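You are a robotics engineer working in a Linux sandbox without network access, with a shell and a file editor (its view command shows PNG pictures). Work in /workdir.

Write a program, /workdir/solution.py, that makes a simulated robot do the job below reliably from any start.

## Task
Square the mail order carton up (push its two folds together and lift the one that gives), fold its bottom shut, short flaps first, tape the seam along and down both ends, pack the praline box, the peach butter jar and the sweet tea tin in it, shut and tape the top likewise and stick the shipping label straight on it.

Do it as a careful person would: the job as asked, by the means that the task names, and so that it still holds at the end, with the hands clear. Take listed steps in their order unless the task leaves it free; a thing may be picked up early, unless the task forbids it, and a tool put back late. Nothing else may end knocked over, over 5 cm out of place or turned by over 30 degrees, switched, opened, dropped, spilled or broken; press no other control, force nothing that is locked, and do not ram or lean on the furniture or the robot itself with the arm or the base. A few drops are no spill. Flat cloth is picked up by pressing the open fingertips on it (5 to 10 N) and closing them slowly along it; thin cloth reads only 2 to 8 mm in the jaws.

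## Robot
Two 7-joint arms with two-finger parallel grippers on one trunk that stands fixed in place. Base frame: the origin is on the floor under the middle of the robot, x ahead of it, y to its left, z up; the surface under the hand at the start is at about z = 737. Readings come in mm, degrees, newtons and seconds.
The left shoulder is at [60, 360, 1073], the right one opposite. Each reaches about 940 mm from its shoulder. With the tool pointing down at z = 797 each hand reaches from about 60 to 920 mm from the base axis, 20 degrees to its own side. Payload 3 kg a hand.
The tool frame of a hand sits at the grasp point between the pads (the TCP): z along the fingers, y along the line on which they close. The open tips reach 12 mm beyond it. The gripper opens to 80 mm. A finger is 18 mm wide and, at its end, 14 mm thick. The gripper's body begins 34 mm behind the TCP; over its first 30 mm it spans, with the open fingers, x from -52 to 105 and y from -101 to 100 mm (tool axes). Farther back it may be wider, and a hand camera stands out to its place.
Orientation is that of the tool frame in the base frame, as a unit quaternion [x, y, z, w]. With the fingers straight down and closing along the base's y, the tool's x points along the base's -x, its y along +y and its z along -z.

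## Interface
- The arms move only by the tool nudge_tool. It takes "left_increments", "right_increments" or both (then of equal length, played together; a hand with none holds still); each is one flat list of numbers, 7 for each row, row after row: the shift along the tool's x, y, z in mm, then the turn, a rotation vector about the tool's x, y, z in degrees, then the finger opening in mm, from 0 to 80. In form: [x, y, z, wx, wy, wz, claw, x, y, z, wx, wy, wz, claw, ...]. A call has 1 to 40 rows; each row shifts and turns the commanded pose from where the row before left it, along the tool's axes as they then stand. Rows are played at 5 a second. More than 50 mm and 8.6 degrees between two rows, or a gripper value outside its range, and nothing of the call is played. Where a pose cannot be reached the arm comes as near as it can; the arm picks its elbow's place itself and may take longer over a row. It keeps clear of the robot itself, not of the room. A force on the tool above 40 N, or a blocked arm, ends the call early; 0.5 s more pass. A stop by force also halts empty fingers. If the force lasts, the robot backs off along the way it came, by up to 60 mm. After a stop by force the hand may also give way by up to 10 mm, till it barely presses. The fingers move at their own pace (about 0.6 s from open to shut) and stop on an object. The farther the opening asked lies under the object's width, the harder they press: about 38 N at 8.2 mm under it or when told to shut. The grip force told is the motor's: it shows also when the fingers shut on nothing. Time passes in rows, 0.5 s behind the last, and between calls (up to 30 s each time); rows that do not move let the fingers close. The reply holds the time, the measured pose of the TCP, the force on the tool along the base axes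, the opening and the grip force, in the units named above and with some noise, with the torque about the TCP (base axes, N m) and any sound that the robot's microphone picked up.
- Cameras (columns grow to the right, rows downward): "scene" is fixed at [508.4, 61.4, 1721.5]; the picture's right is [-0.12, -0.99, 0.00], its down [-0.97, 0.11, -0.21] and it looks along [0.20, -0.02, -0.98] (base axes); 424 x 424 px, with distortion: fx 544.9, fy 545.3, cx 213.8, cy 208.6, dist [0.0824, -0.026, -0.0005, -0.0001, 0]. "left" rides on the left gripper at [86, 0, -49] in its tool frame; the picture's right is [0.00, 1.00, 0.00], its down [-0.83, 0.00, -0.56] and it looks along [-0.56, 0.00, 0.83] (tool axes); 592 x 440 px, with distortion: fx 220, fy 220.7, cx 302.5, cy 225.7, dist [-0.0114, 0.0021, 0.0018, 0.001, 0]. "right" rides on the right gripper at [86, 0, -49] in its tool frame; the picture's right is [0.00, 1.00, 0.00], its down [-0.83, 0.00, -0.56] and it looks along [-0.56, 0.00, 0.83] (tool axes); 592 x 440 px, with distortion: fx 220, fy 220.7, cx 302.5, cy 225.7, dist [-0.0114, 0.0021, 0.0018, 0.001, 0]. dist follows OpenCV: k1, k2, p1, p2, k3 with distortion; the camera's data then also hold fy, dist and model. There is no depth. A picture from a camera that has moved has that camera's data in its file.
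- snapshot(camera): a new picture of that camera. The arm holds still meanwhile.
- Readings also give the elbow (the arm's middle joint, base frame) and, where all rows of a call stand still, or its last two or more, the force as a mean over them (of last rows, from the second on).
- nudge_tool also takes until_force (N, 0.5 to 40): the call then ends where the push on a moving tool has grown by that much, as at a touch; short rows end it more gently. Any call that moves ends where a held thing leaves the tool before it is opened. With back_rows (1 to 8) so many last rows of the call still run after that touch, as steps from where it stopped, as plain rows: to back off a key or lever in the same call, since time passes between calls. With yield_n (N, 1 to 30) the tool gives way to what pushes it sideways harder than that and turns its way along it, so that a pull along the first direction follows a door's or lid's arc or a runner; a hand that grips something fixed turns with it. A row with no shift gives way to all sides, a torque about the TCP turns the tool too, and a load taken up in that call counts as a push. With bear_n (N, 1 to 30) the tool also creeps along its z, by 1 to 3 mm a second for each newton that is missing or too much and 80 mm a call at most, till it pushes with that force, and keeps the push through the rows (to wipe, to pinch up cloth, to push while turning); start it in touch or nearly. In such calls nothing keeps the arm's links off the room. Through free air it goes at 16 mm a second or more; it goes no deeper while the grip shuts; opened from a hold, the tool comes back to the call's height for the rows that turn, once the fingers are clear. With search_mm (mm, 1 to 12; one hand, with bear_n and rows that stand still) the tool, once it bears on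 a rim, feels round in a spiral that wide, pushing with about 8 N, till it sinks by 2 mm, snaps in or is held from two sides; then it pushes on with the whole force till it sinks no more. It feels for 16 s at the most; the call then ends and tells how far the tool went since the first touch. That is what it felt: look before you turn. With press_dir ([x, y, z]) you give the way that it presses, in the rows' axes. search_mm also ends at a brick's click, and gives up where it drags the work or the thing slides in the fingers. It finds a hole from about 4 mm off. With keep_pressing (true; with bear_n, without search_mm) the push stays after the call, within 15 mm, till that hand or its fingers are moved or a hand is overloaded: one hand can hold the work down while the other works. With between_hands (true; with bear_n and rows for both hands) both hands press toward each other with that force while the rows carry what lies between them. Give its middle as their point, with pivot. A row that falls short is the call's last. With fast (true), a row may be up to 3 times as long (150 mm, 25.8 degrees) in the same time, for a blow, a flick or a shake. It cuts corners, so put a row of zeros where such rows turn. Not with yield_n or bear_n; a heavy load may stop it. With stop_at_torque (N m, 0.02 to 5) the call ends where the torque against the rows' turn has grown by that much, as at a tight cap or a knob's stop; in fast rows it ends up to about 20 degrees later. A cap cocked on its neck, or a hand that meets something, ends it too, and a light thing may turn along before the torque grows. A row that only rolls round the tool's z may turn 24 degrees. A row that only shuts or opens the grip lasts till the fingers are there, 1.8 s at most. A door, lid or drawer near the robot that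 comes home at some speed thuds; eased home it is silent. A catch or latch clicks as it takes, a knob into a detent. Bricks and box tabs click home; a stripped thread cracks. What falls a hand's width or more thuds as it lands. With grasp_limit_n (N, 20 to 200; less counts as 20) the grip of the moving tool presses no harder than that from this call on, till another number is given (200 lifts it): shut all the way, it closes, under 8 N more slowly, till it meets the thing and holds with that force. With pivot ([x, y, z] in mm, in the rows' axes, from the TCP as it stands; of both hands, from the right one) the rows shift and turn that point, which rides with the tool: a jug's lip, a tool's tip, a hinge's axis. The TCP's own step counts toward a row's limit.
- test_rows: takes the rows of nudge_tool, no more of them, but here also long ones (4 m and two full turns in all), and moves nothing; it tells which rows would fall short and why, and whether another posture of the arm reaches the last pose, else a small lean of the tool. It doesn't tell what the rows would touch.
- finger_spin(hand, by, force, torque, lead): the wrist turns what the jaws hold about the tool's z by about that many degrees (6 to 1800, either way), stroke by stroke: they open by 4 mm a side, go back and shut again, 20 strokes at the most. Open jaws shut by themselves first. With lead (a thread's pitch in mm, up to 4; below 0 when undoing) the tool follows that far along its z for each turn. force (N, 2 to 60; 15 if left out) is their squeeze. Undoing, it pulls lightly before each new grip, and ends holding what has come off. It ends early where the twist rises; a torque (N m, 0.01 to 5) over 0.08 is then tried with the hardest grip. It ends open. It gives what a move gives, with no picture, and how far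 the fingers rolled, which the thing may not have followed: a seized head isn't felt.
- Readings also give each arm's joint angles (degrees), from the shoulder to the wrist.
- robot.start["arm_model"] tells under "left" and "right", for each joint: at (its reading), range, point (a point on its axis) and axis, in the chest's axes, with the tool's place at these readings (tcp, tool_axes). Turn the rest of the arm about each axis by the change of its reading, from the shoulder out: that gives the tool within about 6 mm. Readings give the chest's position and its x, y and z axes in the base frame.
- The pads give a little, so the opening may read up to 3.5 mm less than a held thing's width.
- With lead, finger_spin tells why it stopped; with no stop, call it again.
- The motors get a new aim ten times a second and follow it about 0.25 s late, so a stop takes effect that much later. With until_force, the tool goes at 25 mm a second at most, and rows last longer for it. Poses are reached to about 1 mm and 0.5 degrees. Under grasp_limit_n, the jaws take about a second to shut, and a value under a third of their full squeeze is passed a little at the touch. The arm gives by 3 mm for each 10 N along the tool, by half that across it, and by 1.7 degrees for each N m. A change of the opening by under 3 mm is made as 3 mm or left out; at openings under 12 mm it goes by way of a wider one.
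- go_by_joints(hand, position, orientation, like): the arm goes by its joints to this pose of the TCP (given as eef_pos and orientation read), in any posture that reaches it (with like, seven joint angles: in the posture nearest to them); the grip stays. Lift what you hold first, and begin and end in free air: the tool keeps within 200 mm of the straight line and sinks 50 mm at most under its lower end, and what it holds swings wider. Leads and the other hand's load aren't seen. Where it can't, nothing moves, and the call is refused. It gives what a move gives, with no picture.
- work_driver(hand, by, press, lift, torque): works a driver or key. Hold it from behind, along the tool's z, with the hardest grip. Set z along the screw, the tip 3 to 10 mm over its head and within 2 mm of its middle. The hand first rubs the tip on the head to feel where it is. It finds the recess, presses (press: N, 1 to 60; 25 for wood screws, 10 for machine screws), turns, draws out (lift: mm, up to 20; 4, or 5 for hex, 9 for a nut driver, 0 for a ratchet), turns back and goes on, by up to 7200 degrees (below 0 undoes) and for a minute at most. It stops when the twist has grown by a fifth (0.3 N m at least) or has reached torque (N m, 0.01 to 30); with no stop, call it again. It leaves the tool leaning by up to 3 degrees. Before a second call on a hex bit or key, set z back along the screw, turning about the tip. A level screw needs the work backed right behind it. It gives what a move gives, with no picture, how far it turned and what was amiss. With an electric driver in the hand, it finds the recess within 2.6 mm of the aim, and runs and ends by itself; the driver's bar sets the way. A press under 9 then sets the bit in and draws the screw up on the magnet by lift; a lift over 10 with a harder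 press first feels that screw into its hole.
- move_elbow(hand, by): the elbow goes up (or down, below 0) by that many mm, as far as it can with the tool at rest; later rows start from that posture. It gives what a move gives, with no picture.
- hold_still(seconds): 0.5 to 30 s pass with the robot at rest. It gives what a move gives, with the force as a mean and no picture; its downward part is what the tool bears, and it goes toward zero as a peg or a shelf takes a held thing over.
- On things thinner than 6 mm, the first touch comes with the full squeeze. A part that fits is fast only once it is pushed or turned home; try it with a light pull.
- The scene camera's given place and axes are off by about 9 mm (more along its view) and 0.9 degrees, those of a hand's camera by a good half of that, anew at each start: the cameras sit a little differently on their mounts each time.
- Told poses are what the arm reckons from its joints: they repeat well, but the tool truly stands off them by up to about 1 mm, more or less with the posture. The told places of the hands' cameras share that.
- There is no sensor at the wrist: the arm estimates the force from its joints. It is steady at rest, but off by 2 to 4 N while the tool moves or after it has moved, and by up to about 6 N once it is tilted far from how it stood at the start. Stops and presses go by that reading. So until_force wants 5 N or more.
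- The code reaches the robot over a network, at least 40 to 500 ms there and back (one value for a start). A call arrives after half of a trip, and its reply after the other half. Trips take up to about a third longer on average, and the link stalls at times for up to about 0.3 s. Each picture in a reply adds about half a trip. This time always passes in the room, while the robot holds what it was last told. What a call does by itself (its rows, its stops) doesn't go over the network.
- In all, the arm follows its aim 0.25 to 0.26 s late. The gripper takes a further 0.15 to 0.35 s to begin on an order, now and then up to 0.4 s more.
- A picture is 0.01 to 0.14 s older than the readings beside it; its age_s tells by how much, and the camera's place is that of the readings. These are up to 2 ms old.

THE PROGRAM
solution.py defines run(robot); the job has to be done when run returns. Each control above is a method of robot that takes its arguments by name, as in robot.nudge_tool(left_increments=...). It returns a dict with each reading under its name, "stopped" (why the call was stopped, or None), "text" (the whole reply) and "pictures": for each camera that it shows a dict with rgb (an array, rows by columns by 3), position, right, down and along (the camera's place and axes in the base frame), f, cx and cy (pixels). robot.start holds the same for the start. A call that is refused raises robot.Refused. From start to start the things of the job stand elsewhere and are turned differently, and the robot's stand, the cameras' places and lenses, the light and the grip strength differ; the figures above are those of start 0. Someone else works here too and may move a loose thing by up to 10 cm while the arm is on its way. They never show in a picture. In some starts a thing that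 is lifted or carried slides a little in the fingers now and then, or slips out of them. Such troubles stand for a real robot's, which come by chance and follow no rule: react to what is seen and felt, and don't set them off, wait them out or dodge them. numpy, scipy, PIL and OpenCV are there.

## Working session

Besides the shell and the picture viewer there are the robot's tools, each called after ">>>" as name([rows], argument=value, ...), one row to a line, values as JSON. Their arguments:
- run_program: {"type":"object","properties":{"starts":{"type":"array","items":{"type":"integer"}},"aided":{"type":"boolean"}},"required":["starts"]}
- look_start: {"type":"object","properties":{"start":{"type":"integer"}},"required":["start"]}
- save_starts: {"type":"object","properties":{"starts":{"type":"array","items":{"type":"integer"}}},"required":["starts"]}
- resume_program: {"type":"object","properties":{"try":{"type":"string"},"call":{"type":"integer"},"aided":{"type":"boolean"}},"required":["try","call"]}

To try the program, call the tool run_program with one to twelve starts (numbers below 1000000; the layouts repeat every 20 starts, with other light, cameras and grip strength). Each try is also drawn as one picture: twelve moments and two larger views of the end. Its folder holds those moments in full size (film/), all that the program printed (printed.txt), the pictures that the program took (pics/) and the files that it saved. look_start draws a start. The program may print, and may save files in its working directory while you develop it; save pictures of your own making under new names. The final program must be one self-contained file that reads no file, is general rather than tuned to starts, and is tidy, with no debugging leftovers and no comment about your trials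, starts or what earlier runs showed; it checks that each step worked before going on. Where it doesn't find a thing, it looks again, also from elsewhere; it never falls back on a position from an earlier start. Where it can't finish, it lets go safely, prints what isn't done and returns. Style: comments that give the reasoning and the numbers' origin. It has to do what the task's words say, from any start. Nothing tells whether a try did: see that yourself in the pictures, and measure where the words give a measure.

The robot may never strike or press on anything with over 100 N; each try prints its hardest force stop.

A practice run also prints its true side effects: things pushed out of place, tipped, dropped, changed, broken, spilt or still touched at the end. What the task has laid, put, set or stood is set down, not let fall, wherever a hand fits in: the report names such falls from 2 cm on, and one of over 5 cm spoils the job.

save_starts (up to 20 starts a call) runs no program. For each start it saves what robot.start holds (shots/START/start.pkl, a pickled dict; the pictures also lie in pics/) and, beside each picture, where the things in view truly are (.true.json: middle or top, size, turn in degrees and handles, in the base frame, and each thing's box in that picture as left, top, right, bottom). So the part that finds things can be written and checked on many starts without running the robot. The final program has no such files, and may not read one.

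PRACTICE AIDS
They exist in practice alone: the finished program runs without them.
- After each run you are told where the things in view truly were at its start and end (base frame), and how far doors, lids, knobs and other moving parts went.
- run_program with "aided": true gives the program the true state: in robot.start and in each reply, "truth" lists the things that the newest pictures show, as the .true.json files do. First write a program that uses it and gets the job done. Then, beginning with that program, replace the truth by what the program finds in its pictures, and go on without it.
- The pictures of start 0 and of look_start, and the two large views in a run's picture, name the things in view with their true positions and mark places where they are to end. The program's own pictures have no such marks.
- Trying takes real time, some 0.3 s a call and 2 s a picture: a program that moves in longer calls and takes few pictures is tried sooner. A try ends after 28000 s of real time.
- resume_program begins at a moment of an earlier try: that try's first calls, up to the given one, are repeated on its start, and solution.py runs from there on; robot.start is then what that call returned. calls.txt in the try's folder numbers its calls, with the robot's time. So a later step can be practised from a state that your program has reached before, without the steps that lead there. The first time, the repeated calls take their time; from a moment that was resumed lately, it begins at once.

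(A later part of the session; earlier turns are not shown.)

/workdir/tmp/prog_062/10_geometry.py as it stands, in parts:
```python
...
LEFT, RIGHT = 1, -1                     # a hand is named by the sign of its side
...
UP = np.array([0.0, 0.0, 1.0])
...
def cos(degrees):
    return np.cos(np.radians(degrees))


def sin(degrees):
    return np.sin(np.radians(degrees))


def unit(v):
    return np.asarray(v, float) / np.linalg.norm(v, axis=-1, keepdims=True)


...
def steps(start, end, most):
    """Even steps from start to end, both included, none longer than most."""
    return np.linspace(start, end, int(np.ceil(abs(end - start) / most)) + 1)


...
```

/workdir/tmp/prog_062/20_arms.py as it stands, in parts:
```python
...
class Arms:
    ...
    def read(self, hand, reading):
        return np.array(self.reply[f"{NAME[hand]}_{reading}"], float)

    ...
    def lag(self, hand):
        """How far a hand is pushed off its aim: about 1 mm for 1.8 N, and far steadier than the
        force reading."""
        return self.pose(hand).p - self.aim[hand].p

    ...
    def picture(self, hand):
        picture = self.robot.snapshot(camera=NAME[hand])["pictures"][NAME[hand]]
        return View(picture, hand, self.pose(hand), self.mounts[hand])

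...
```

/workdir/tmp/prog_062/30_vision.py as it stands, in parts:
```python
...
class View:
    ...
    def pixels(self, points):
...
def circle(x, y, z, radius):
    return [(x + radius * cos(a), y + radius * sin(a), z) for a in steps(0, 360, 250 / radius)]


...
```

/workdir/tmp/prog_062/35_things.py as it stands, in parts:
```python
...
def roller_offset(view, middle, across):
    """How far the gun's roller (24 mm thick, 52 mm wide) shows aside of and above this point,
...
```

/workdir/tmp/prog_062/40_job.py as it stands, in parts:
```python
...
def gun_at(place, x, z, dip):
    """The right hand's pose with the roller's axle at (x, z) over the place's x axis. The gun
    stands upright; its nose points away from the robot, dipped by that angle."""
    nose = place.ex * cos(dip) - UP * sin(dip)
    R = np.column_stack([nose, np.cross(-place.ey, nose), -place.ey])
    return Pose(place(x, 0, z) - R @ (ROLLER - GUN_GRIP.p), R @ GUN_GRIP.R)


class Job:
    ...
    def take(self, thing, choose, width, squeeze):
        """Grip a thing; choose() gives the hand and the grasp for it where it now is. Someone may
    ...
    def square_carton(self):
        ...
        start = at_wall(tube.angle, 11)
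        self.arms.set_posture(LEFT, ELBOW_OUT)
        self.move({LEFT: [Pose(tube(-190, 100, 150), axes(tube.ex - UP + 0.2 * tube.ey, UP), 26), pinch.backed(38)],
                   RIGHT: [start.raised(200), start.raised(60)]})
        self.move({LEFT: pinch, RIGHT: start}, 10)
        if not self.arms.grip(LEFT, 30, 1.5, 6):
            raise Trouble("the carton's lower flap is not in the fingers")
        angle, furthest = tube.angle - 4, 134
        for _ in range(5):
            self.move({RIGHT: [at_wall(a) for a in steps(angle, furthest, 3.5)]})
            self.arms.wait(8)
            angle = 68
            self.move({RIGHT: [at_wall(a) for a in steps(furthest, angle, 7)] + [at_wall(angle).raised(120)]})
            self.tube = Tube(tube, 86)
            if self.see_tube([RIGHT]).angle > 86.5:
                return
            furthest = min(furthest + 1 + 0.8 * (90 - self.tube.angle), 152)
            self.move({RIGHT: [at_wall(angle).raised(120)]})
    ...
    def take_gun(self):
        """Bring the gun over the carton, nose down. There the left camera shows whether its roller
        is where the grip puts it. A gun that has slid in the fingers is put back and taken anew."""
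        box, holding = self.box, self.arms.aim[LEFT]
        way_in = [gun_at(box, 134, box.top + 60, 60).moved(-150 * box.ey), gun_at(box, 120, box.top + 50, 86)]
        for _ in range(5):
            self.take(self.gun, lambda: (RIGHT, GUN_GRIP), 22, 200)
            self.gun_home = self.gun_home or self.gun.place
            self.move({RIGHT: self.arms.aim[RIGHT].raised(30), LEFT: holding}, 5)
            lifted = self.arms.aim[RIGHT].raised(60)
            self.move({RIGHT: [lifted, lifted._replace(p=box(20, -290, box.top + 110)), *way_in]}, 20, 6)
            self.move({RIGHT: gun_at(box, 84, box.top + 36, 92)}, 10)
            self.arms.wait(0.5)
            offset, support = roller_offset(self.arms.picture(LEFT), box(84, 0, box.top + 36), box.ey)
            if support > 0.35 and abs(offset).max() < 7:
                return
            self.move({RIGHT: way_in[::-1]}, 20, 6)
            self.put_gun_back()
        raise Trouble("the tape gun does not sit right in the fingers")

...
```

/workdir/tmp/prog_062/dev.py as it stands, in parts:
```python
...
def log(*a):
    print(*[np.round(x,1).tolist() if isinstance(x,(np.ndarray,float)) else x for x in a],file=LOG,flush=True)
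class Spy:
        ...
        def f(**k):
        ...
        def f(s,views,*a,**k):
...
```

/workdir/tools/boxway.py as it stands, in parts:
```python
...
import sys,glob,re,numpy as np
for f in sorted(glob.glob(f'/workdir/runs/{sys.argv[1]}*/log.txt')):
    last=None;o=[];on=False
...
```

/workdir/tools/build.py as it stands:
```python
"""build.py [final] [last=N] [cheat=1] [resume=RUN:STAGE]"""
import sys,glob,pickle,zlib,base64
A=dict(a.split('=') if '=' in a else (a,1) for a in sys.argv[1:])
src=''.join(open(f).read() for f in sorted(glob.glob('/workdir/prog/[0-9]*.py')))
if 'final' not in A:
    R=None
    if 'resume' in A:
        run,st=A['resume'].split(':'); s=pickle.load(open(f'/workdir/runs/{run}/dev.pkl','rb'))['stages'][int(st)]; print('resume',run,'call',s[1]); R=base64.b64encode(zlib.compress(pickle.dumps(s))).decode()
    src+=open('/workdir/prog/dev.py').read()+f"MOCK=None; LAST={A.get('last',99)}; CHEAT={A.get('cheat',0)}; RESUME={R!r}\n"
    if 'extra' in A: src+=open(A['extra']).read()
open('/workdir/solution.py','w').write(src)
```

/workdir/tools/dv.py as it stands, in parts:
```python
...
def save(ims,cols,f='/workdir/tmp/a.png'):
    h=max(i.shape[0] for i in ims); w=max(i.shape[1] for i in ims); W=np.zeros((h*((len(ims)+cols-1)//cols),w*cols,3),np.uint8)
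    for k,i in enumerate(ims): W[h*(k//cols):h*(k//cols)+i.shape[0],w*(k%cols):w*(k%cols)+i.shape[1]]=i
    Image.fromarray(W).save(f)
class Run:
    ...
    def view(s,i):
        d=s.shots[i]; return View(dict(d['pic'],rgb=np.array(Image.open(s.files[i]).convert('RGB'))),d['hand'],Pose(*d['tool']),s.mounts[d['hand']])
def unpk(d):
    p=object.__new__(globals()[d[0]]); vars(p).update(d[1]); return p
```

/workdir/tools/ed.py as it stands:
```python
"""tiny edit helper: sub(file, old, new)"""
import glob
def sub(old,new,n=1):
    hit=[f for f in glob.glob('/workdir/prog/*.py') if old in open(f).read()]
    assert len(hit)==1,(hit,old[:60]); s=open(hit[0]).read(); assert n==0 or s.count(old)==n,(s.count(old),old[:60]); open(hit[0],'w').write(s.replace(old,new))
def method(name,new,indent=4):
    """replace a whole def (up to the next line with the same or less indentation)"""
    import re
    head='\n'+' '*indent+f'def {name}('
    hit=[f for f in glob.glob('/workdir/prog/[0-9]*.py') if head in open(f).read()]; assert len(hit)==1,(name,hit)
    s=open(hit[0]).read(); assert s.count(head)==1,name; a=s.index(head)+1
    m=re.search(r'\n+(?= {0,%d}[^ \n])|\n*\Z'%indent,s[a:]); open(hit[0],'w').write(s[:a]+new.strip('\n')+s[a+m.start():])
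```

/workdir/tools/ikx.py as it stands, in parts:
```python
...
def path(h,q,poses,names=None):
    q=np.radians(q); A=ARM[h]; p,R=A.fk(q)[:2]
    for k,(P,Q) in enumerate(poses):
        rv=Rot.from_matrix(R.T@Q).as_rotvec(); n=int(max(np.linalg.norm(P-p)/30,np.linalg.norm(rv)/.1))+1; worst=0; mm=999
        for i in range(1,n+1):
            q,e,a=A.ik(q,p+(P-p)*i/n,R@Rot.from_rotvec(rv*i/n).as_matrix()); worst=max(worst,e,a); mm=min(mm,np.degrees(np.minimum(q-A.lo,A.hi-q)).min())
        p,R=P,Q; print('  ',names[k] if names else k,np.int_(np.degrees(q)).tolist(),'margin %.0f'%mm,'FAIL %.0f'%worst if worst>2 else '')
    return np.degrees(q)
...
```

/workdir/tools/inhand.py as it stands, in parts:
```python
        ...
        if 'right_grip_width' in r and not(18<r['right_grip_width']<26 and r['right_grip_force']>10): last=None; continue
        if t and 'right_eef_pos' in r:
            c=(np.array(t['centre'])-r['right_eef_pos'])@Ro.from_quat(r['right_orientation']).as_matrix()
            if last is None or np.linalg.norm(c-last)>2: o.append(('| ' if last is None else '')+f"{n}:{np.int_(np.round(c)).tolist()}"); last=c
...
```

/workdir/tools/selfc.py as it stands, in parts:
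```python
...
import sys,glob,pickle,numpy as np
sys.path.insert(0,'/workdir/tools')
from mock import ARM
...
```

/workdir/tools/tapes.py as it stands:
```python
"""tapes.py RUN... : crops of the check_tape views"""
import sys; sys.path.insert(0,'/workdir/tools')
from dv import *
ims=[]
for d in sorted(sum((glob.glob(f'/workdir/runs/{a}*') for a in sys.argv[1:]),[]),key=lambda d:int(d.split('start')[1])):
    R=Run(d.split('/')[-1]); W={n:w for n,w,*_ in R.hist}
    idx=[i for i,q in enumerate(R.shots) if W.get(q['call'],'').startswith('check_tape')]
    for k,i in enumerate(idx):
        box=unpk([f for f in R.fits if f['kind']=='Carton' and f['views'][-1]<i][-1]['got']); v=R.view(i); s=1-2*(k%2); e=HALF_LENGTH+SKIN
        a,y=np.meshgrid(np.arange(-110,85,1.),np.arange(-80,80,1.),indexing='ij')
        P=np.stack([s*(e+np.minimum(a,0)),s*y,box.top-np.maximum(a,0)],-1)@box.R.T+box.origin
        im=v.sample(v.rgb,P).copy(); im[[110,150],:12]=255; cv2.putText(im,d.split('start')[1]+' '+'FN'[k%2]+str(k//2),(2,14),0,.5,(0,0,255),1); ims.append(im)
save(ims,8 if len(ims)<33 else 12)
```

```bash
cd /workdir && cat prog/30_vision.py; sed -n '140,$p' prog/35_things.py
```

```text
# ======================================================================================
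# Pictures: camera model, self-calibration, and how well a picture supports an outline
# ======================================================================================

MOVED_BY = 112                          # others may move a thing by 100 mm; a little is added


def hull_corners(xs, ys, zs):
    return np.array(list(itertools.product(xs, ys, zs)), float)


class View:
    """One picture of a hand camera, with the hand's own fingers masked out."""

    def __init__(self, picture, hand, tool, mount):
        self.rgb, self.hand, self.tool = np.ascontiguousarray(picture["rgb"], np.uint8), hand, tool
        self.told_position = np.array(picture["position"], float)
        self.told_axes = np.column_stack([picture[k] for k in ("right", "down", "along")])
        self.focal = np.array([picture["f"], picture.get("fy", picture["f"])])
        self.middle = np.array([picture["cx"], picture["cy"]])
        self.dist = picture.get("dist", np.zeros(5))
        self.set_mount(mount)
        self.prepare()

    def set_mount(self, mount):
        """mount: the camera's true offset from its told pose, a shift and a turn in its axes."""
        self.position = self.told_position + self.told_axes @ mount[:3]
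        self.axes = self.told_axes @ Rotation.from_rotvec(mount[3:], degrees=True).as_matrix()

    def pixels(self, points):
        d = (points - self.position) @ self.axes
        depth = np.maximum(d[..., 2], 1e-3)
        x, y = np.clip(d[..., 0] / depth, -2.5, 2.5), np.clip(d[..., 1] / depth, -2.5, 2.5)
        k1, k2, p1, p2, k3 = self.dist
        r = x * x + y * y
        bent = [x * k + 2 * p1 * x * y + p2 * (r + 2 * x * x),
                y * k + p1 * (r + 2 * y * y) + 2 * p2 * x * y]
        return np.stack(bent, -1) * self.focal + self.middle

    def prepare(self):
        """Make the mask of free pixels and the edge fields.

        An edge field holds the gradient's direction as a doubled angle, with a length that
        saturates at 1. An outline then scores about 1 on a true edge of either polarity,
        however faint, and about 0 on clutter. The wide field serves to search, the narrow
        one to refine."""
        self.free = np.ones(self.rgb.shape[:2], np.float32)
        half = self.tool.opening / 2
        parts = [hull_corners((-22, 22), (-70, 70), (-34, -32))]
        for s in BOTH:
            parts.append(np.vstack([hull_corners((-11, 11), (s * (half - 2), s * (half + 17)), [14]),
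                                    hull_corners((-13, 13), (s * (half - 2), s * (half + 29)), [-30])]))
        for part in parts:
            outline = np.int32(self.pixels(self.tool.p + part @ self.tool.R.T))
            cv2.fillConvexPoly(self.free, cv2.convexHull(outline), 0)
        # Card and table differ more in hue than in brightness, so colour counts double.
        lab = cv2.cvtColor(self.rgb.astype(np.float32) / 255, cv2.COLOR_RGB2Lab) * np.float32([1, 2, 2])
        lab = cv2.GaussianBlur(lab, (0, 0), 0.8)
        gx, gy = (cv2.Scharr(lab, -1, i, 1 - i, scale=1 / 32) for i in (1, 0))
        doubled = np.dstack([(gy * gy - gx * gx).sum(2), -(2 * gx * gy).sum(2)]) * self.free[..., None]
        energy = (gx * gx + gy * gy).sum(2)
        grain = 1.0 + 3 * np.percentile(energy, 25)
        self.wide = cv2.GaussianBlur(doubled / (energy + grain)[..., None], (0, 0), 1.0)
        self.narrow = doubled / (cv2.dilate(energy, np.ones((3, 3))) + grain)[..., None]

    def sample(self, image, points):
        """The image's values where these points show; zero outside the picture."""
        return self.sample_pixels(image, self.pixels(points))

    @staticmethod
    def sample_pixels(image, uv):
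        rows = np.float32(uv).reshape(-1, uv.shape[-2], 2)
        return cv2.remap(image, rows, None, cv2.INTER_LINEAR).reshape(uv.shape[:-1] + image.shape[2:])

    def support(self, points, tangents, narrow=False):
        """How much the picture shows an edge along each tangent at each point (-1 to 1)."""
        uv = self.pixels(points)
        du, dv = np.moveaxis(self.pixels(points + tangents) - uv, -1, 0)
        field = self.sample_pixels(self.narrow if narrow else self.wide, uv)
        return (field[..., 0] * (du * du - dv * dv) + field[..., 1] * 2 * du * dv) / (du * du + dv * dv + 1e-9)

    def sees(self, points, blocks=()):
        """Which points lie in the picture, hidden neither by the fingers nor by the blocks."""
        seen = self.sample(self.free, points) > 0.99
        for solid in blocks:
            seen &= ~solid.hides(points, self.position)
        return seen

    def tint(self, colour):
        """The mask of the pixels that have this colour."""
        hue, saturation, value = cv2.split(cv2.cvtColor(self.rgb.astype(np.float32) / 255, cv2.COLOR_RGB2HSV))
        return np.float32(colour(hue, saturation, value)) * self.free


# Colours by hue (degrees), saturation and value. Table and card lie near hue 33.
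def green(h, s, v):
    return (h > 110) & (h < 190) & (s > 0.15)


def red(h, s, v):
    return (abs(wrap(h)) < 14) & (s > 0.3)


def gold(h, s, v):
    return (h > 41) & (h < 70) & (s > 0.4)


def grey(h, s, v):
    return s < 0.2


def wood(h, s, v):
    return (h > 22) & (h < 48) & (s > 0.15) & (v > 0.4)


def table_grid(xs, ys, z):
    x, y = np.meshgrid(xs, ys)
    return np.stack([x, y, np.full_like(x, z)], -1)


def landmarks(view, table_z):
    """SIFT points of the picture laid flat on the table, where level things look the same
    from every side. Gives their rays (camera axes), descriptors, angles and sizes."""
    span = np.arange(-450, 450, 1.25)
    grid = table_grid(700 + span, 0.6 * view.position[1] + span, table_z)
    flat = cv2.cvtColor(view.sample(view.rgb, grid), cv2.COLOR_RGB2GRAY)
    mask = np.uint8(view.sample(cv2.erode(view.free, np.ones((15, 15)), borderValue=0), grid))
    keys, descriptors = cv2.SIFT_create(contrastThreshold=0.02, enable_precise_upscale=True).detectAndCompute(flat, mask)
    if len(keys) < 2:
        return None
    points = grid[0, 0] + 1.25 * np.array([[*k.pt, 0] for k in keys])
    return (unit((points - view.position) @ view.axes), descriptors,
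            np.array([k.angle for k in keys]), np.array([k.size for k in keys]))


def ray_miss(a, b, rays_a, rays_b):
    """By how many pixels paired rays of two views miss each other, and how far out they pass."""
    da, db, base = rays_a @ a.axes.T, rays_b @ b.axes.T, b.position - a.position
    normal = np.cross(da, db)
    square = (normal * normal).sum(1) + 1e-12
    far_a, far_b = ((np.cross(base, d) * normal).sum(1) / square for d in (db, da))
    return a.focal[0] * (normal @ base) / np.sqrt(square) / np.hypot(far_a, far_b), np.minimum(far_a, far_b)


def calibrate(views, table_z):
    """Find how the hand cameras really sit on their mounts (they are off by about 5 mm and
    0.5 degrees): so that the rays to the same landmark meet. Gives the mounts, or None."""
    spread = np.tile([5, 5, 5, 0.5, 0.5, 0.5], 2)
    marked = [(view, marks) for view in views if (marks := landmarks(view, table_z))]
    pairs = []
    for (a, (rays_a, keys_a, angles_a, sizes)), (b, (rays_b, keys_b, angles_b, _)) in itertools.combinations(marked, 2):
        matches = [(m.queryIdx, m.trainIdx) for m, second in cv2.BFMatcher().knnMatch(keys_a, keys_b, k=2)
                   if m.distance < 0.8 * second.distance]
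        i, j = np.array(matches, int).reshape(-1, 2).T
        miss, distance = ray_miss(a, b, rays_a[i], rays_b[j])
        good = (abs(miss) < 12) & (distance > 120) & (abs(wrap(angles_a[i] - angles_b[j])) < 25)
        pairs.append((a, b, rays_a[i[good]], rays_b[j[good]], 1 / np.hypot(1, sizes[i[good]] / 6)))

    def misses(x):
        for view in views:
            view.set_mount(x[:6] if view.hand == LEFT else x[6:])
        return np.concatenate([0.2 * x / spread] + [ray_miss(*pair)[0] * weight for *pair, weight in pairs])

    x = np.zeros(12)
    for pixels in (3, 1, 0.3):
        x = least_squares(misses, x, loss="cauchy", f_scale=pixels, x_scale=spread).x
    agreeing = np.sum(abs(misses(x)) < 0.6)
    for view in views:
        view.prepare()
    return {LEFT: x[:6], RIGHT: x[6:]} if agreeing > 120 else None


class Figure(namedtuple("Figure", "points tangents blocks")):
    """Points along the edges of a thing, the edges' directions, and the blocks that hide them."""

    def posed(self, origin, R):
        return Figure(origin + self.points @ R.T, self.tangents @ R.T, [b.posed(origin, R) for b in self.blocks])


def figure(lines, blocks=(), spacing=4):
    points, tangents = [], []
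    for line in lines:
        for a, b in itertools.pairwise(np.array(line, float)):
            n = max(1, round(np.linalg.norm(b - a) / spacing))
            points += [a + (i + 0.5) / n * (b - a) for i in range(n)]
            tangents += [unit(b - a)] * n
    return Figure(np.array(points), np.array(tangents), list(blocks))


def joined(parts):
    points, tangents, blocks = zip(*parts)
    return Figure(np.vstack(points), np.vstack(tangents), sum(blocks, []))


def rectangle(x0, x1, y0, y1, z):
    return [(x0, y0, z), (x1, y0, z), (x1, y1, z), (x0, y1, z), (x0, y0, z)]


def circle(x, y, z, radius):
    return [(x + radius * cos(a), y + radius * sin(a), z) for a in steps(0, 360, 250 / radius)]


def refine(views, model, start, stride):
    """Adjust the parameters of model(parameters) -> Figure until its edges lie on those of
    the pictures. Gives the parameters and the edges' mean support."""
    x = np.array(start, float)
    for narrow, scale in ((False, 1.0), (True, 0.4)):
        points, _, blocks = model(x)
        seen = [view.sees(points, blocks) for view in views]
        count = sum(map(np.sum, seen)) + 5

        def cost(parameters):
            p, t, _ = model(parameters)
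            return -sum(view.support(p, t, narrow) @ s for view, s in zip(views, seen)) / count

        simplex = np.vstack([x, x + scale * np.diag(stride)])
        fit = minimize(cost, x, method="Nelder-Mead", options=dict(initial_simplex=simplex, xatol=0.05, fatol=1))
        x = fit.x
    return x, -fit.fun


class Shape:
    """The look of a rigid thing that rests on the table, in its own frame.

    outline: polylines of its top, about at one height; whole: the figure with all its edges;
    tints: (colour, points) for points that show in that colour from most sides."""

    def __init__(self, outline, yaws, tints=(), whole=None):
        self.top, self.whole = figure(outline, spacing=2.5), whole or figure(outline)
        self.yaws, self.tints = yaws, tints

    def search(self, views, table_z, near):
        """Correlate the outline, at every turn, with the pictures' edges laid onto the plane of
        the top (only edges at that height agree between views), and likewise the colours."""
        cell = 2.5
        if near is None:
            xs, ys, allowed = np.arange(440, 1080, cell), np.arange(-780, 700, cell), True
        else:
            span = MOVED_BY + np.linalg.norm(self.top.points[:, :2], axis=1).max()
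            xs, ys = (middle + np.arange(-span, span, cell) for middle in near.origin[:2])
            allowed = np.hypot(xs - near.origin[0], ys[:, None] - near.origin[1]) < MOVED_BY

        def mean_over_views(z, read):
            grid = table_grid(xs, ys, table_z + z)
            weights = [view.sample(view.free, grid) * np.minimum(1, (400 / np.linalg.norm(grid - view.position, axis=2)) ** 4)
                       for view in views]
            return np.float32(sum(read(view, grid) * w for view, w in zip(views, weights)) / (sum(weights) + 0.1 * len(views)))

        def correlate(image, points, weights):
            reach = int(abs(points[:, :2]).max() / cell) + 1
            kernel = np.zeros((2 * reach + 1, 2 * reach + 1), np.float32)
            column, row = np.int32(np.round(points[:, :2] / cell) + reach).T
            np.add.at(kernel, (row, column), weights / len(points))
            return cv2.filter2D(image, -1, kernel, borderType=cv2.BORDER_CONSTANT)

        ways = np.array([heading(a) for a in (0, 45, 90, 135)])[:, None, None]
        along = mean_over_views(np.median(self.top.points[:, 2]), lambda view, grid: view.support(grid, ways))
        tints = [(mean_over_views(points[0][2], lambda view, grid: view.sample(view.tint(colour), grid)), np.array(points))
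                 for colour, points in self.tints]
        found = []
        for yaw in self.yaws:
            R = turn(UP, yaw)
            points, (tx, ty, _) = self.top.points @ R.T, R @ self.top.tangents.T
            score = (correlate(along[0] - along[2], points, tx * tx - ty * ty)
                     + correlate(along[1] - along[3], points, 2 * tx * ty)) / 2
            for image, spots in tints:
                score += 0.5 * correlate(image, spots @ R.T, 1 / len(tints))
            row, column = np.unravel_index((score * allowed).argmax(), score.shape)
            found.append((score[row, column], xs[column], ys[row], yaw))
        return max(found)[1:]

    def find(self, views, table_z, near=None, free_height=False):
        """Where the thing is, on the whole table or near its last place, and how well it matches."""
        def place(x):
            return Place([x[0], x[1], x[3] if free_height else table_z], x[2])

        starts = [self.search(views, table_z, near)] + ([(*near.origin[:2], near.yaw)] if near else [])
        x, support = max((refine(views, lambda x: self.whole.posed(place(x).origin, place(x).R),
                                 [*start, table_z][:3 + free_height], [2, 2, 1.5, 3][:3 + free_height])
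                          for start in starts), key=lambda fit: fit[1])
        return place(x), support
        return self.out * cos(angle) + UP * sin(angle)

    def point(self, angle, radius, off=0):
        return self.hinge + radius * self.along(angle) + off * self.face(angle)

    def by_edge(self, angle):
        """The point for fingertips that steer the flap by pressing on its free edge. That pins
        the light carton to the table; 5 mm of overlap make about 10 N."""
        return self.point(angle, FLAP - np.interp(angle, [20, 60], [5, 0]), SKIN)

    def from_outside(self, angle, R):
        """The pose of shut fingers that lie against the outer face, 17 mm in from the edge."""
        along, face, fingers = self.along(angle), self.face(angle), (finger_points(0) - TIP * UP) @ R.T
        depth = (fingers @ face)[fingers @ along <= 17].min()
        return tip_at(self.point(angle, FLAP - 17, SKIN - depth), R)

    def from_inside(self, angle, down, behind):
        """The point for a finger's leading edge against the inner face, 14 mm past the flap's
        edge. down: the finger's direction; behind: from its leading to its trailing edge."""
        edge, inward = self.point(angle, FLAP, -SKIN), -self.face(angle)
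        point = edge + 14 * (down if inward @ down > 0 else -self.along(angle))
        return point + inward * max(0, -inward @ (point + behind - edge))


class Carton(Place):
    """The standing carton as last seen."""

    def __init__(self, place, hinge, angles=(0, 0, 0, 0), corner=90):
        super().__init__(place.origin, place.yaw)
        self.hinge, self.corner, self.angles = hinge, corner, dict(zip(FLAPS, angles))
        self.top = hinge + SKIN

    def figure(self):
        return joined(carton_parts(self.hinge, self.corner, list(self.angles.values()))).posed(self.origin, self.R)

    def contains(self, place):
        return all(abs(self.local(place.origin)[:2]) < [HALF_LENGTH, HALF_WIDTH])

    def flap(self, which, aside=0):
        """A flap, to be worked so far aside of its middle (along the carton's x or y)."""
        if which in BOTH:
            return Flap(self(aside, which * HALF_WIDTH, self.hinge), which * self.ey)
        s = 1 if which == FAR else -1
        return Flap(self(s * HALF_LENGTH, aside, self.hinge - 2 * SKIN), s * self.ex)

    def tape_support(self, views):
        """For each stretch of the 48 mm tape, how well the best view shows its two edges."""
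        end = HALF_LENGTH + SKIN
        body = block((2 - end, end - 2), (-HALF_WIDTH, HALF_WIDTH), (-self.top, -2))
        offsets = np.array([(x, y, 0) for x in steps(-4, 4, 2) for y in steps(-12, 12, 1)]) @ self.R.T
        supports = {}
        for part, line in (("far end", [(end, -8), (end, -38)]), ("seam's far half", [(95, 0), (0, 0)]),
                           ("seam's near half", [(0, 0), (-95, 0)]), ("near end", [(-end, -8), (-end, -38)])):
            edges = figure([[(x, y, z) for x, z in line] for y in (-24, 24)], [body], 3)
            points, tangents, blocks = edges.posed(self(0, 0, self.top), self.R)
            supports[part] = max((view.support(offsets[:, None] + points, tangents) * view.sees(points, blocks)).mean(1).max()
                                 for view in views)
        return supports

    def fitted(self, views, reach, leeway):
        """The carton as the views show it, sought up to reach mm and, for its flaps, leeway
        degrees from this one, and the support of that fit. Given the carton's place each flap's
        angle can be sought by itself, so a plain grid search is affordable."""
        spun = min(reach / 3, 18)
        shifts, yaws = steps(-reach, reach, max(4, reach / 20)), steps(-spun, spun, 2)
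        offsets = np.array([(x, y, 0) for x in shifts for y in shifts])
        angles = [self.angles[which] for which in FLAPS]
        parts = carton_parts(self.hinge, self.corner, angles)

        def votes(part, others):
            """The support for a part at every yaw and offset."""
            points, _, blocks = joined([part, *others]).posed(self.origin, self.R)
            total = np.zeros((len(yaws), len(offsets)))
            for view in views:
                seen = np.flatnonzero(view.sees(points[:len(part.points)], blocks))[::2]
                for i, yaw in enumerate(yaws if len(seen) else ()):
                    R = turn(UP, self.yaw + yaw)
                    total[i] += (view.support(self.origin + offsets[:, None] + part.points[seen] @ R.T,
                                              part.tangents[seen] @ R.T) - 0.1).sum(1)
            return total

        swings = steps(-leeway, leeway, 4)
        swung = [carton_parts(self.hinge, self.corner, np.add(angles, swing)) for swing in swings]
        flaps = np.array([[votes(other[i], parts[:i] + parts[i + 1:]) for other in swung] for i in range(4, 8)])
        total = votes(joined(parts[:4]), parts[4:]) + flaps.max(1).sum(0)
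        i, j = np.unravel_index(total.argmax(), total.shape)
        start = [*(self.origin + offsets[j])[:2], self.yaw + yaws[i], self.corner, *(angles + swings[flaps[:, :, i, j].argmax(1)])]

        def carton(x):
            return Carton(Place([x[0], x[1], self.origin[2]], x[2]), self.hinge, x[4:], x[3])

        x, support = refine(views, lambda x: carton(x).figure(), start, [2, 2, 1, 2, 3, 3, 3, 3])
        return carton(x), support


class Tube(Place):
    """The carton lying on a long wall (about the origin), its open ends along x. angle is how
    far its short walls have risen: they lean to the right below 90."""

    def __init__(self, place, angle):
        super().__init__(place.origin, place.yaw)
        self.angle = angle

    def figure(self):
        middle = self(-120.5, -HALF_WIDTH * cos(self.angle), SKIN + HALF_WIDTH * sin(self.angle))
        return joined(carton_parts(241, 180 - self.angle)).posed(middle, np.column_stack([self.ey, UP, self.ex]))

    def fitted(self, views):
        """The tube as the views show it, and the support of that fit."""
        offsets = np.array([(x, y, 0) for x in steps(-24, 24, 4) for y in steps(-24, 24, 4)])
        found = []
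        for yaw, angle in itertools.product(steps(-8, 8, 2), steps(max(6, self.angle - 24), self.angle + 24, 2)):
            points, tangents, blocks = Tube(self.shifted(0, 0, yaw), angle).figure()
            seen = [np.flatnonzero(view.sees(points, blocks))[::2] for view in views]
            votes = sum((view.support(offsets[:, None] + points[s], tangents[s]) - 0.1).sum(1) for view, s in zip(views, seen))
            found.append((votes.max(), *(self.origin + offsets[votes.argmax()])[:2], self.yaw + yaw, angle))

        def tube(x):
            return Tube(Place([x[0], x[1], self.origin[2]], x[2]), x[3])

        x, support = refine(views, lambda x: tube(x).figure(), max(found)[1:], [2, 2, 1, 1.5])
        return tube(x), support
```

```bash
cd /workdir && export OMP_NUM_THREADS=1 && cat tools/dv.py | head -40; cat > tools/roller.py <<'EOF'
import sys,re; sys.path.insert(0,'/workdir/tools')
from dv import *
ims=[]
for d in sorted(sum((glob.glob(f'/workdir/runs/{a}*') for a in sys.argv[1:]),[])):
    R=Run(d.split('/')[-1])
    for l in open(d+'/log.txt'):
        if 'ROLLER' not in l: continue
        i=int(l.split()[1]); v=R.view(i); box=unpk([f for f in R.fits if f['kind']=='Carton' and f['views'][-1]<i][-1]['got'])
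        m=box(84,0,box.top+36); off,s=roller_offset(v,m,box.ey)
        r=[h for h in R.hist if h[0]==R.shots[i]['call']-1][0][3]; t=next((t for k,t in R.shots[i]['truth'].items() if 'gun' in k),None)
        c=t and np.round((np.array(t['centre'])-r['right_eef_pos'])@Rotation.from_quat(r['right_orientation']).as_matrix(),1)
        print(d[-3:],i,off,round(s,2),c,'lag',np.round((np.array(r['right_eef_pos'])-gun_at(box,84,box.top+36,92).p)@box.R,1))
        u=np.int_(v.pixels(m)); im=cv2.resize(v.rgb,None,fx=2,fy=2,interpolation=cv2.INTER_CUBIC)
        ray=unit(m-v.position); below=unit(np.cross(box.ey,ray)); arc=np.array([12*(below*cos(a)-ray*sin(a)) for a in steps(5,110,15)])
        for p in np.vstack([arc+26*box.ey,arc-26*box.ey]): cv2.circle(im,tuple(np.int_(2*v.pixels(m+off@[box.ey,UP]+p)+.5)),1,(0,255,0),-1)
        im=cv2.copyMakeBorder(im,200,200,200,200,0)[2*u[1]+200-90:2*u[1]+200+90,2*u[0]+200-130:2*u[0]+200+130].copy(); cv2.putText(im,d[-3:]+str(off),(2,14),0,.5,(0,0,255),1); ims.append(im)
save(ims,5)
EOF
python tools/roller.py 062
```

```text
"""offline access to the program's vision"""
import glob,pickle,time,sys,os,json
from PIL import Image
for f in ('10_geometry','20_arms','30_vision','35_things'):
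    exec(compile(open(f'/workdir/prog/{f}.py').read(),f'/workdir/prog/{f}.py','exec'))
np.set_printoptions(precision=1,suppress=True,linewidth=200); cv2.setNumThreads(1)
def load49(run):
    S=pickle.load(open(run+'/shots.pkl','rb')); V=[]; T={}
    Ct=np.array([[0,1,0],[-.8267,0,-.5627],[-.5627,0,.8267]]).T
    for (h,n,r,p),f in zip(S,sorted(glob.glob(run+'/pics/*.png'))[3:]):
        p=dict(p,rgb=np.array(Image.open(f).convert('RGB'))); R=np.column_stack([p[k] for k in('right','down','along')])@Ct.T
        V.append(View(p,1 if h=='left' else -1,Pose(p['position']-R@[86,0,-49],R,80),np.zeros(6))); T.update({t['name']:t for t in r['truth']})
    calibrate(V,738)
    return V,T
def draw(view,*models,s=2):
    im=cv2.resize(view.rgb,None,fx=s,fy=s,interpolation=cv2.INTER_CUBIC)
    for m in models:
        seen=view.sees(m[0],m[2])
        for uv,q in zip(view.pixels(m[0])[seen],view.support(m[0],m[1],True)[seen]): cv2.circle(im,tuple(np.int32(np.round((uv+.5)*s-.5))),1,(0,255,0) if q>.3 else (255,0,255),-1)
    return im[::-1,::-1]
def save(ims,cols,f='/workdir/tmp/a.png'):
    h=max(i.shape[0] for i in ims); w=max(i.shape[1] for i in ims); W=np.zeros((h*((len(ims)+cols-1)//cols),w*cols,3),np.uint8)
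    for k,i in enumerate(ims): W[h*(k//cols):h*(k//cols)+i.shape[0],w*(k%cols):w*(k%cols)+i.shape[1]]=i
    Image.fromarray(W).save(f)
class Run:
    def __init__(s,name):
        s.dir=f'/workdir/runs/{name}'; D=pickle.load(open(s.dir+'/dev.pkl','rb')); vars(s).update(D); s.files=sorted(glob.glob(s.dir+'/pics/*.png'))[-len(s.shots):]
    def view(s,i):
        d=s.shots[i]; return View(dict(d['pic'],rgb=np.array(Image.open(s.files[i]).convert('RGB'))),d['hand'],Pose(*d['tool']),s.mounts[d['hand']])
def unpk(d):
    p=object.__new__(globals()[d[0]]); vars(p).update(d[1]); return pTraceback (most recent call last):
  File "/workdir/tools/roller.py", line 12, in <module>
    print(d[-3:],i,off,round(s,2),c,'lag',np.round((np.array(r['right_eef_pos'])-gun_at(box,84,box.top+36,92).p)@box.R,1))
                                                                                 ^^^^^^
NameError: name 'gun_at' is not defined
```

View /workdir/tmp/a.png

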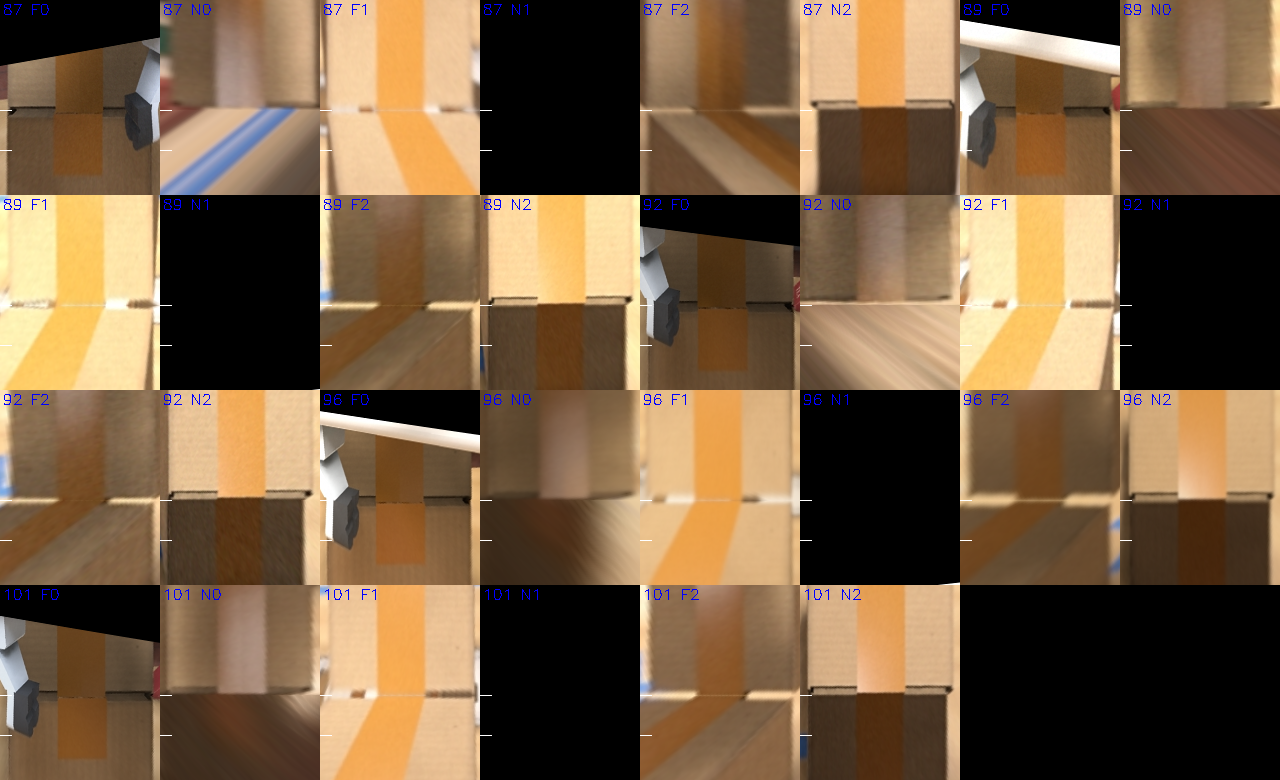

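```bash
cd /workdir && export OMP_NUM_THREADS=1 && sed -i "s/'35_things')/'35_things','40_job')/" tools/dv.py && python - <<'EOF'
s=open('tools/tapes.py').read()
s=s.replace("idx=[i for i,q in enumerate(R.shots) if W.get(q['call'],'').startswith('check_tape')]","idx=sum((eval(l[l.index('['):l.index(']')+1]) for l in open(d+'/log.txt') if ' TAPE' in l),[])")
open('tools/tapes.py','w').write(s)
EOF
python tools/roller.py 062
```

```text
100 40 [0.5 1.5] 0.5 [-30.7  17.9   1.4] lag [-0.8  1.1 -2.1]
100 82 [1. 8.] 0.53 [-29.1  17.7   1.2] lag [1.6 0.  0.5]
100 85 [-1.5  5. ] 0.54 [-28.9  17.9   0.5] lag [-0.7  0.6  0. ]
102 54 [-4.5 -1. ] 0.55 [-33.7  16.8   2.1] lag [-0.7 -1.3  0.4]
102 93 [ 26.5 -24. ] 0.37 [-25.   17.3  30. ] lag [ 1.1  0.2 -0.8]
102 96 [-4.5 -0.5] 0.57 [-34.4  17.4   1.4] lag [-0.2  0.1  0.9]
105 40 [-1.5  4. ] 0.64 [-29.6  16.7   3. ] lag [ 1.4 -0.9 -0.4]
105 79 [1. 4.] 0.55 [-30.5  17.    3.7] lag [ 1.6 -0.3  0.6]
106 40 [-1.5  8.5] 0.48 [-30.6  17.    3.7] lag [ 1.5 -0.9 -0.5]
106 43 [4.5 4. ] 0.55 [-31.3  17.5   4.5] lag [ 0.8  2.7 -2.6]
106 82 [2.5 6. ] 0.53 [-31.3  17.5   3.3] lag [ 0.7  1.  -1.9]
110 40 [-0.5 -0.5] 0.68 [-33.2  18.2   3.5] lag [-1.8 -0.  -0.2]
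110 79 [1.  0.5] 0.56 [-33.2  18.    2.4] lag [ 0.3  1.3 -1.5]
111 40 [-3. -1.] 0.7 [-31.9  17.3   2.8] lag [-2.4  0.1 -0.4]
111 82 [-0.5  3.5] 0.57 [-33.   17.6   3.8] lag [ 0.7 -1.5  0.9]
113 40 [-1.5 -0.5] 0.56 [-31.8  17.    0.8] lag [ 0.7  1.5 -1.2]
115 39 [-2.5 -4. ] 0.7 [-34.   18.    3.7] lag [-2.1  0.6 -0.8]
115 78 [-2.  0.] 0.5 [-35.   18.    3.5] lag [ 2.2  1.3 -1.9]
118 42 [-2.5 -3.5] 0.58 [-36.2  16.8   2.3] lag [-0.  -0.8  1.1]
118 83 [-3.5 -3. ] 0.6 [-34.9  17.1   2. ] lag [-0.9  0.7 -1.3]
119 40 [-4.5 -5. ] 0.65 [-34.7  17.1   3.4] lag [-0.8  0.3 -2.7]
119 85 [-6.5  0. ] 0.71 [-33.6  16.9   1.6] lag [-0.6 -2.3 -0.2]
```

View /workdir/tmp/a.png

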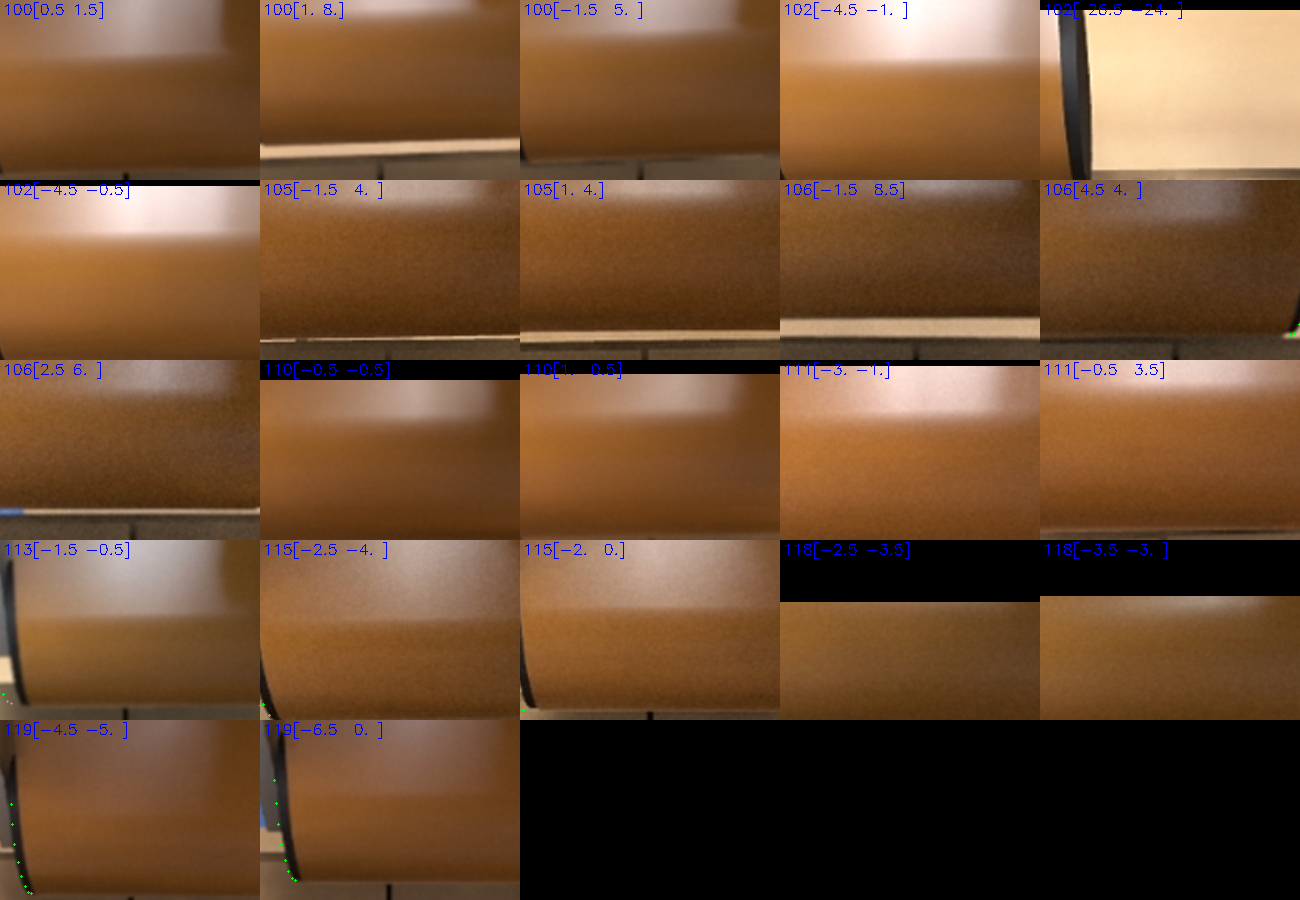

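```bash
cd /workdir && export OMP_NUM_THREADS=1 && python - <<'EOF'
import sys; sys.path.insert(0,'tools')
from ed import *
sub("""        for _ in range(5):
            self.take(self.gun,""","""        for leeway in (7, 8, 9, 10, 11):
            self.take(self.gun,""",1)
sub("""            offset, support = roller_offset(self.arms.picture(LEFT), box(84, 0, box.top + 36), box.ey)
            if support > 0.35 and abs(offset).max() < 7:
""","""            (aside, above), support = roller_offset(self.arms.picture(LEFT), box(84, 0, box.top + 36) + self.arms.lag(RIGHT), box.ey)
            if support > 0.35 and max(aside, -above) < leeway:
""",1)
EOF
python tools/build.py
```

```text
(no output)
```

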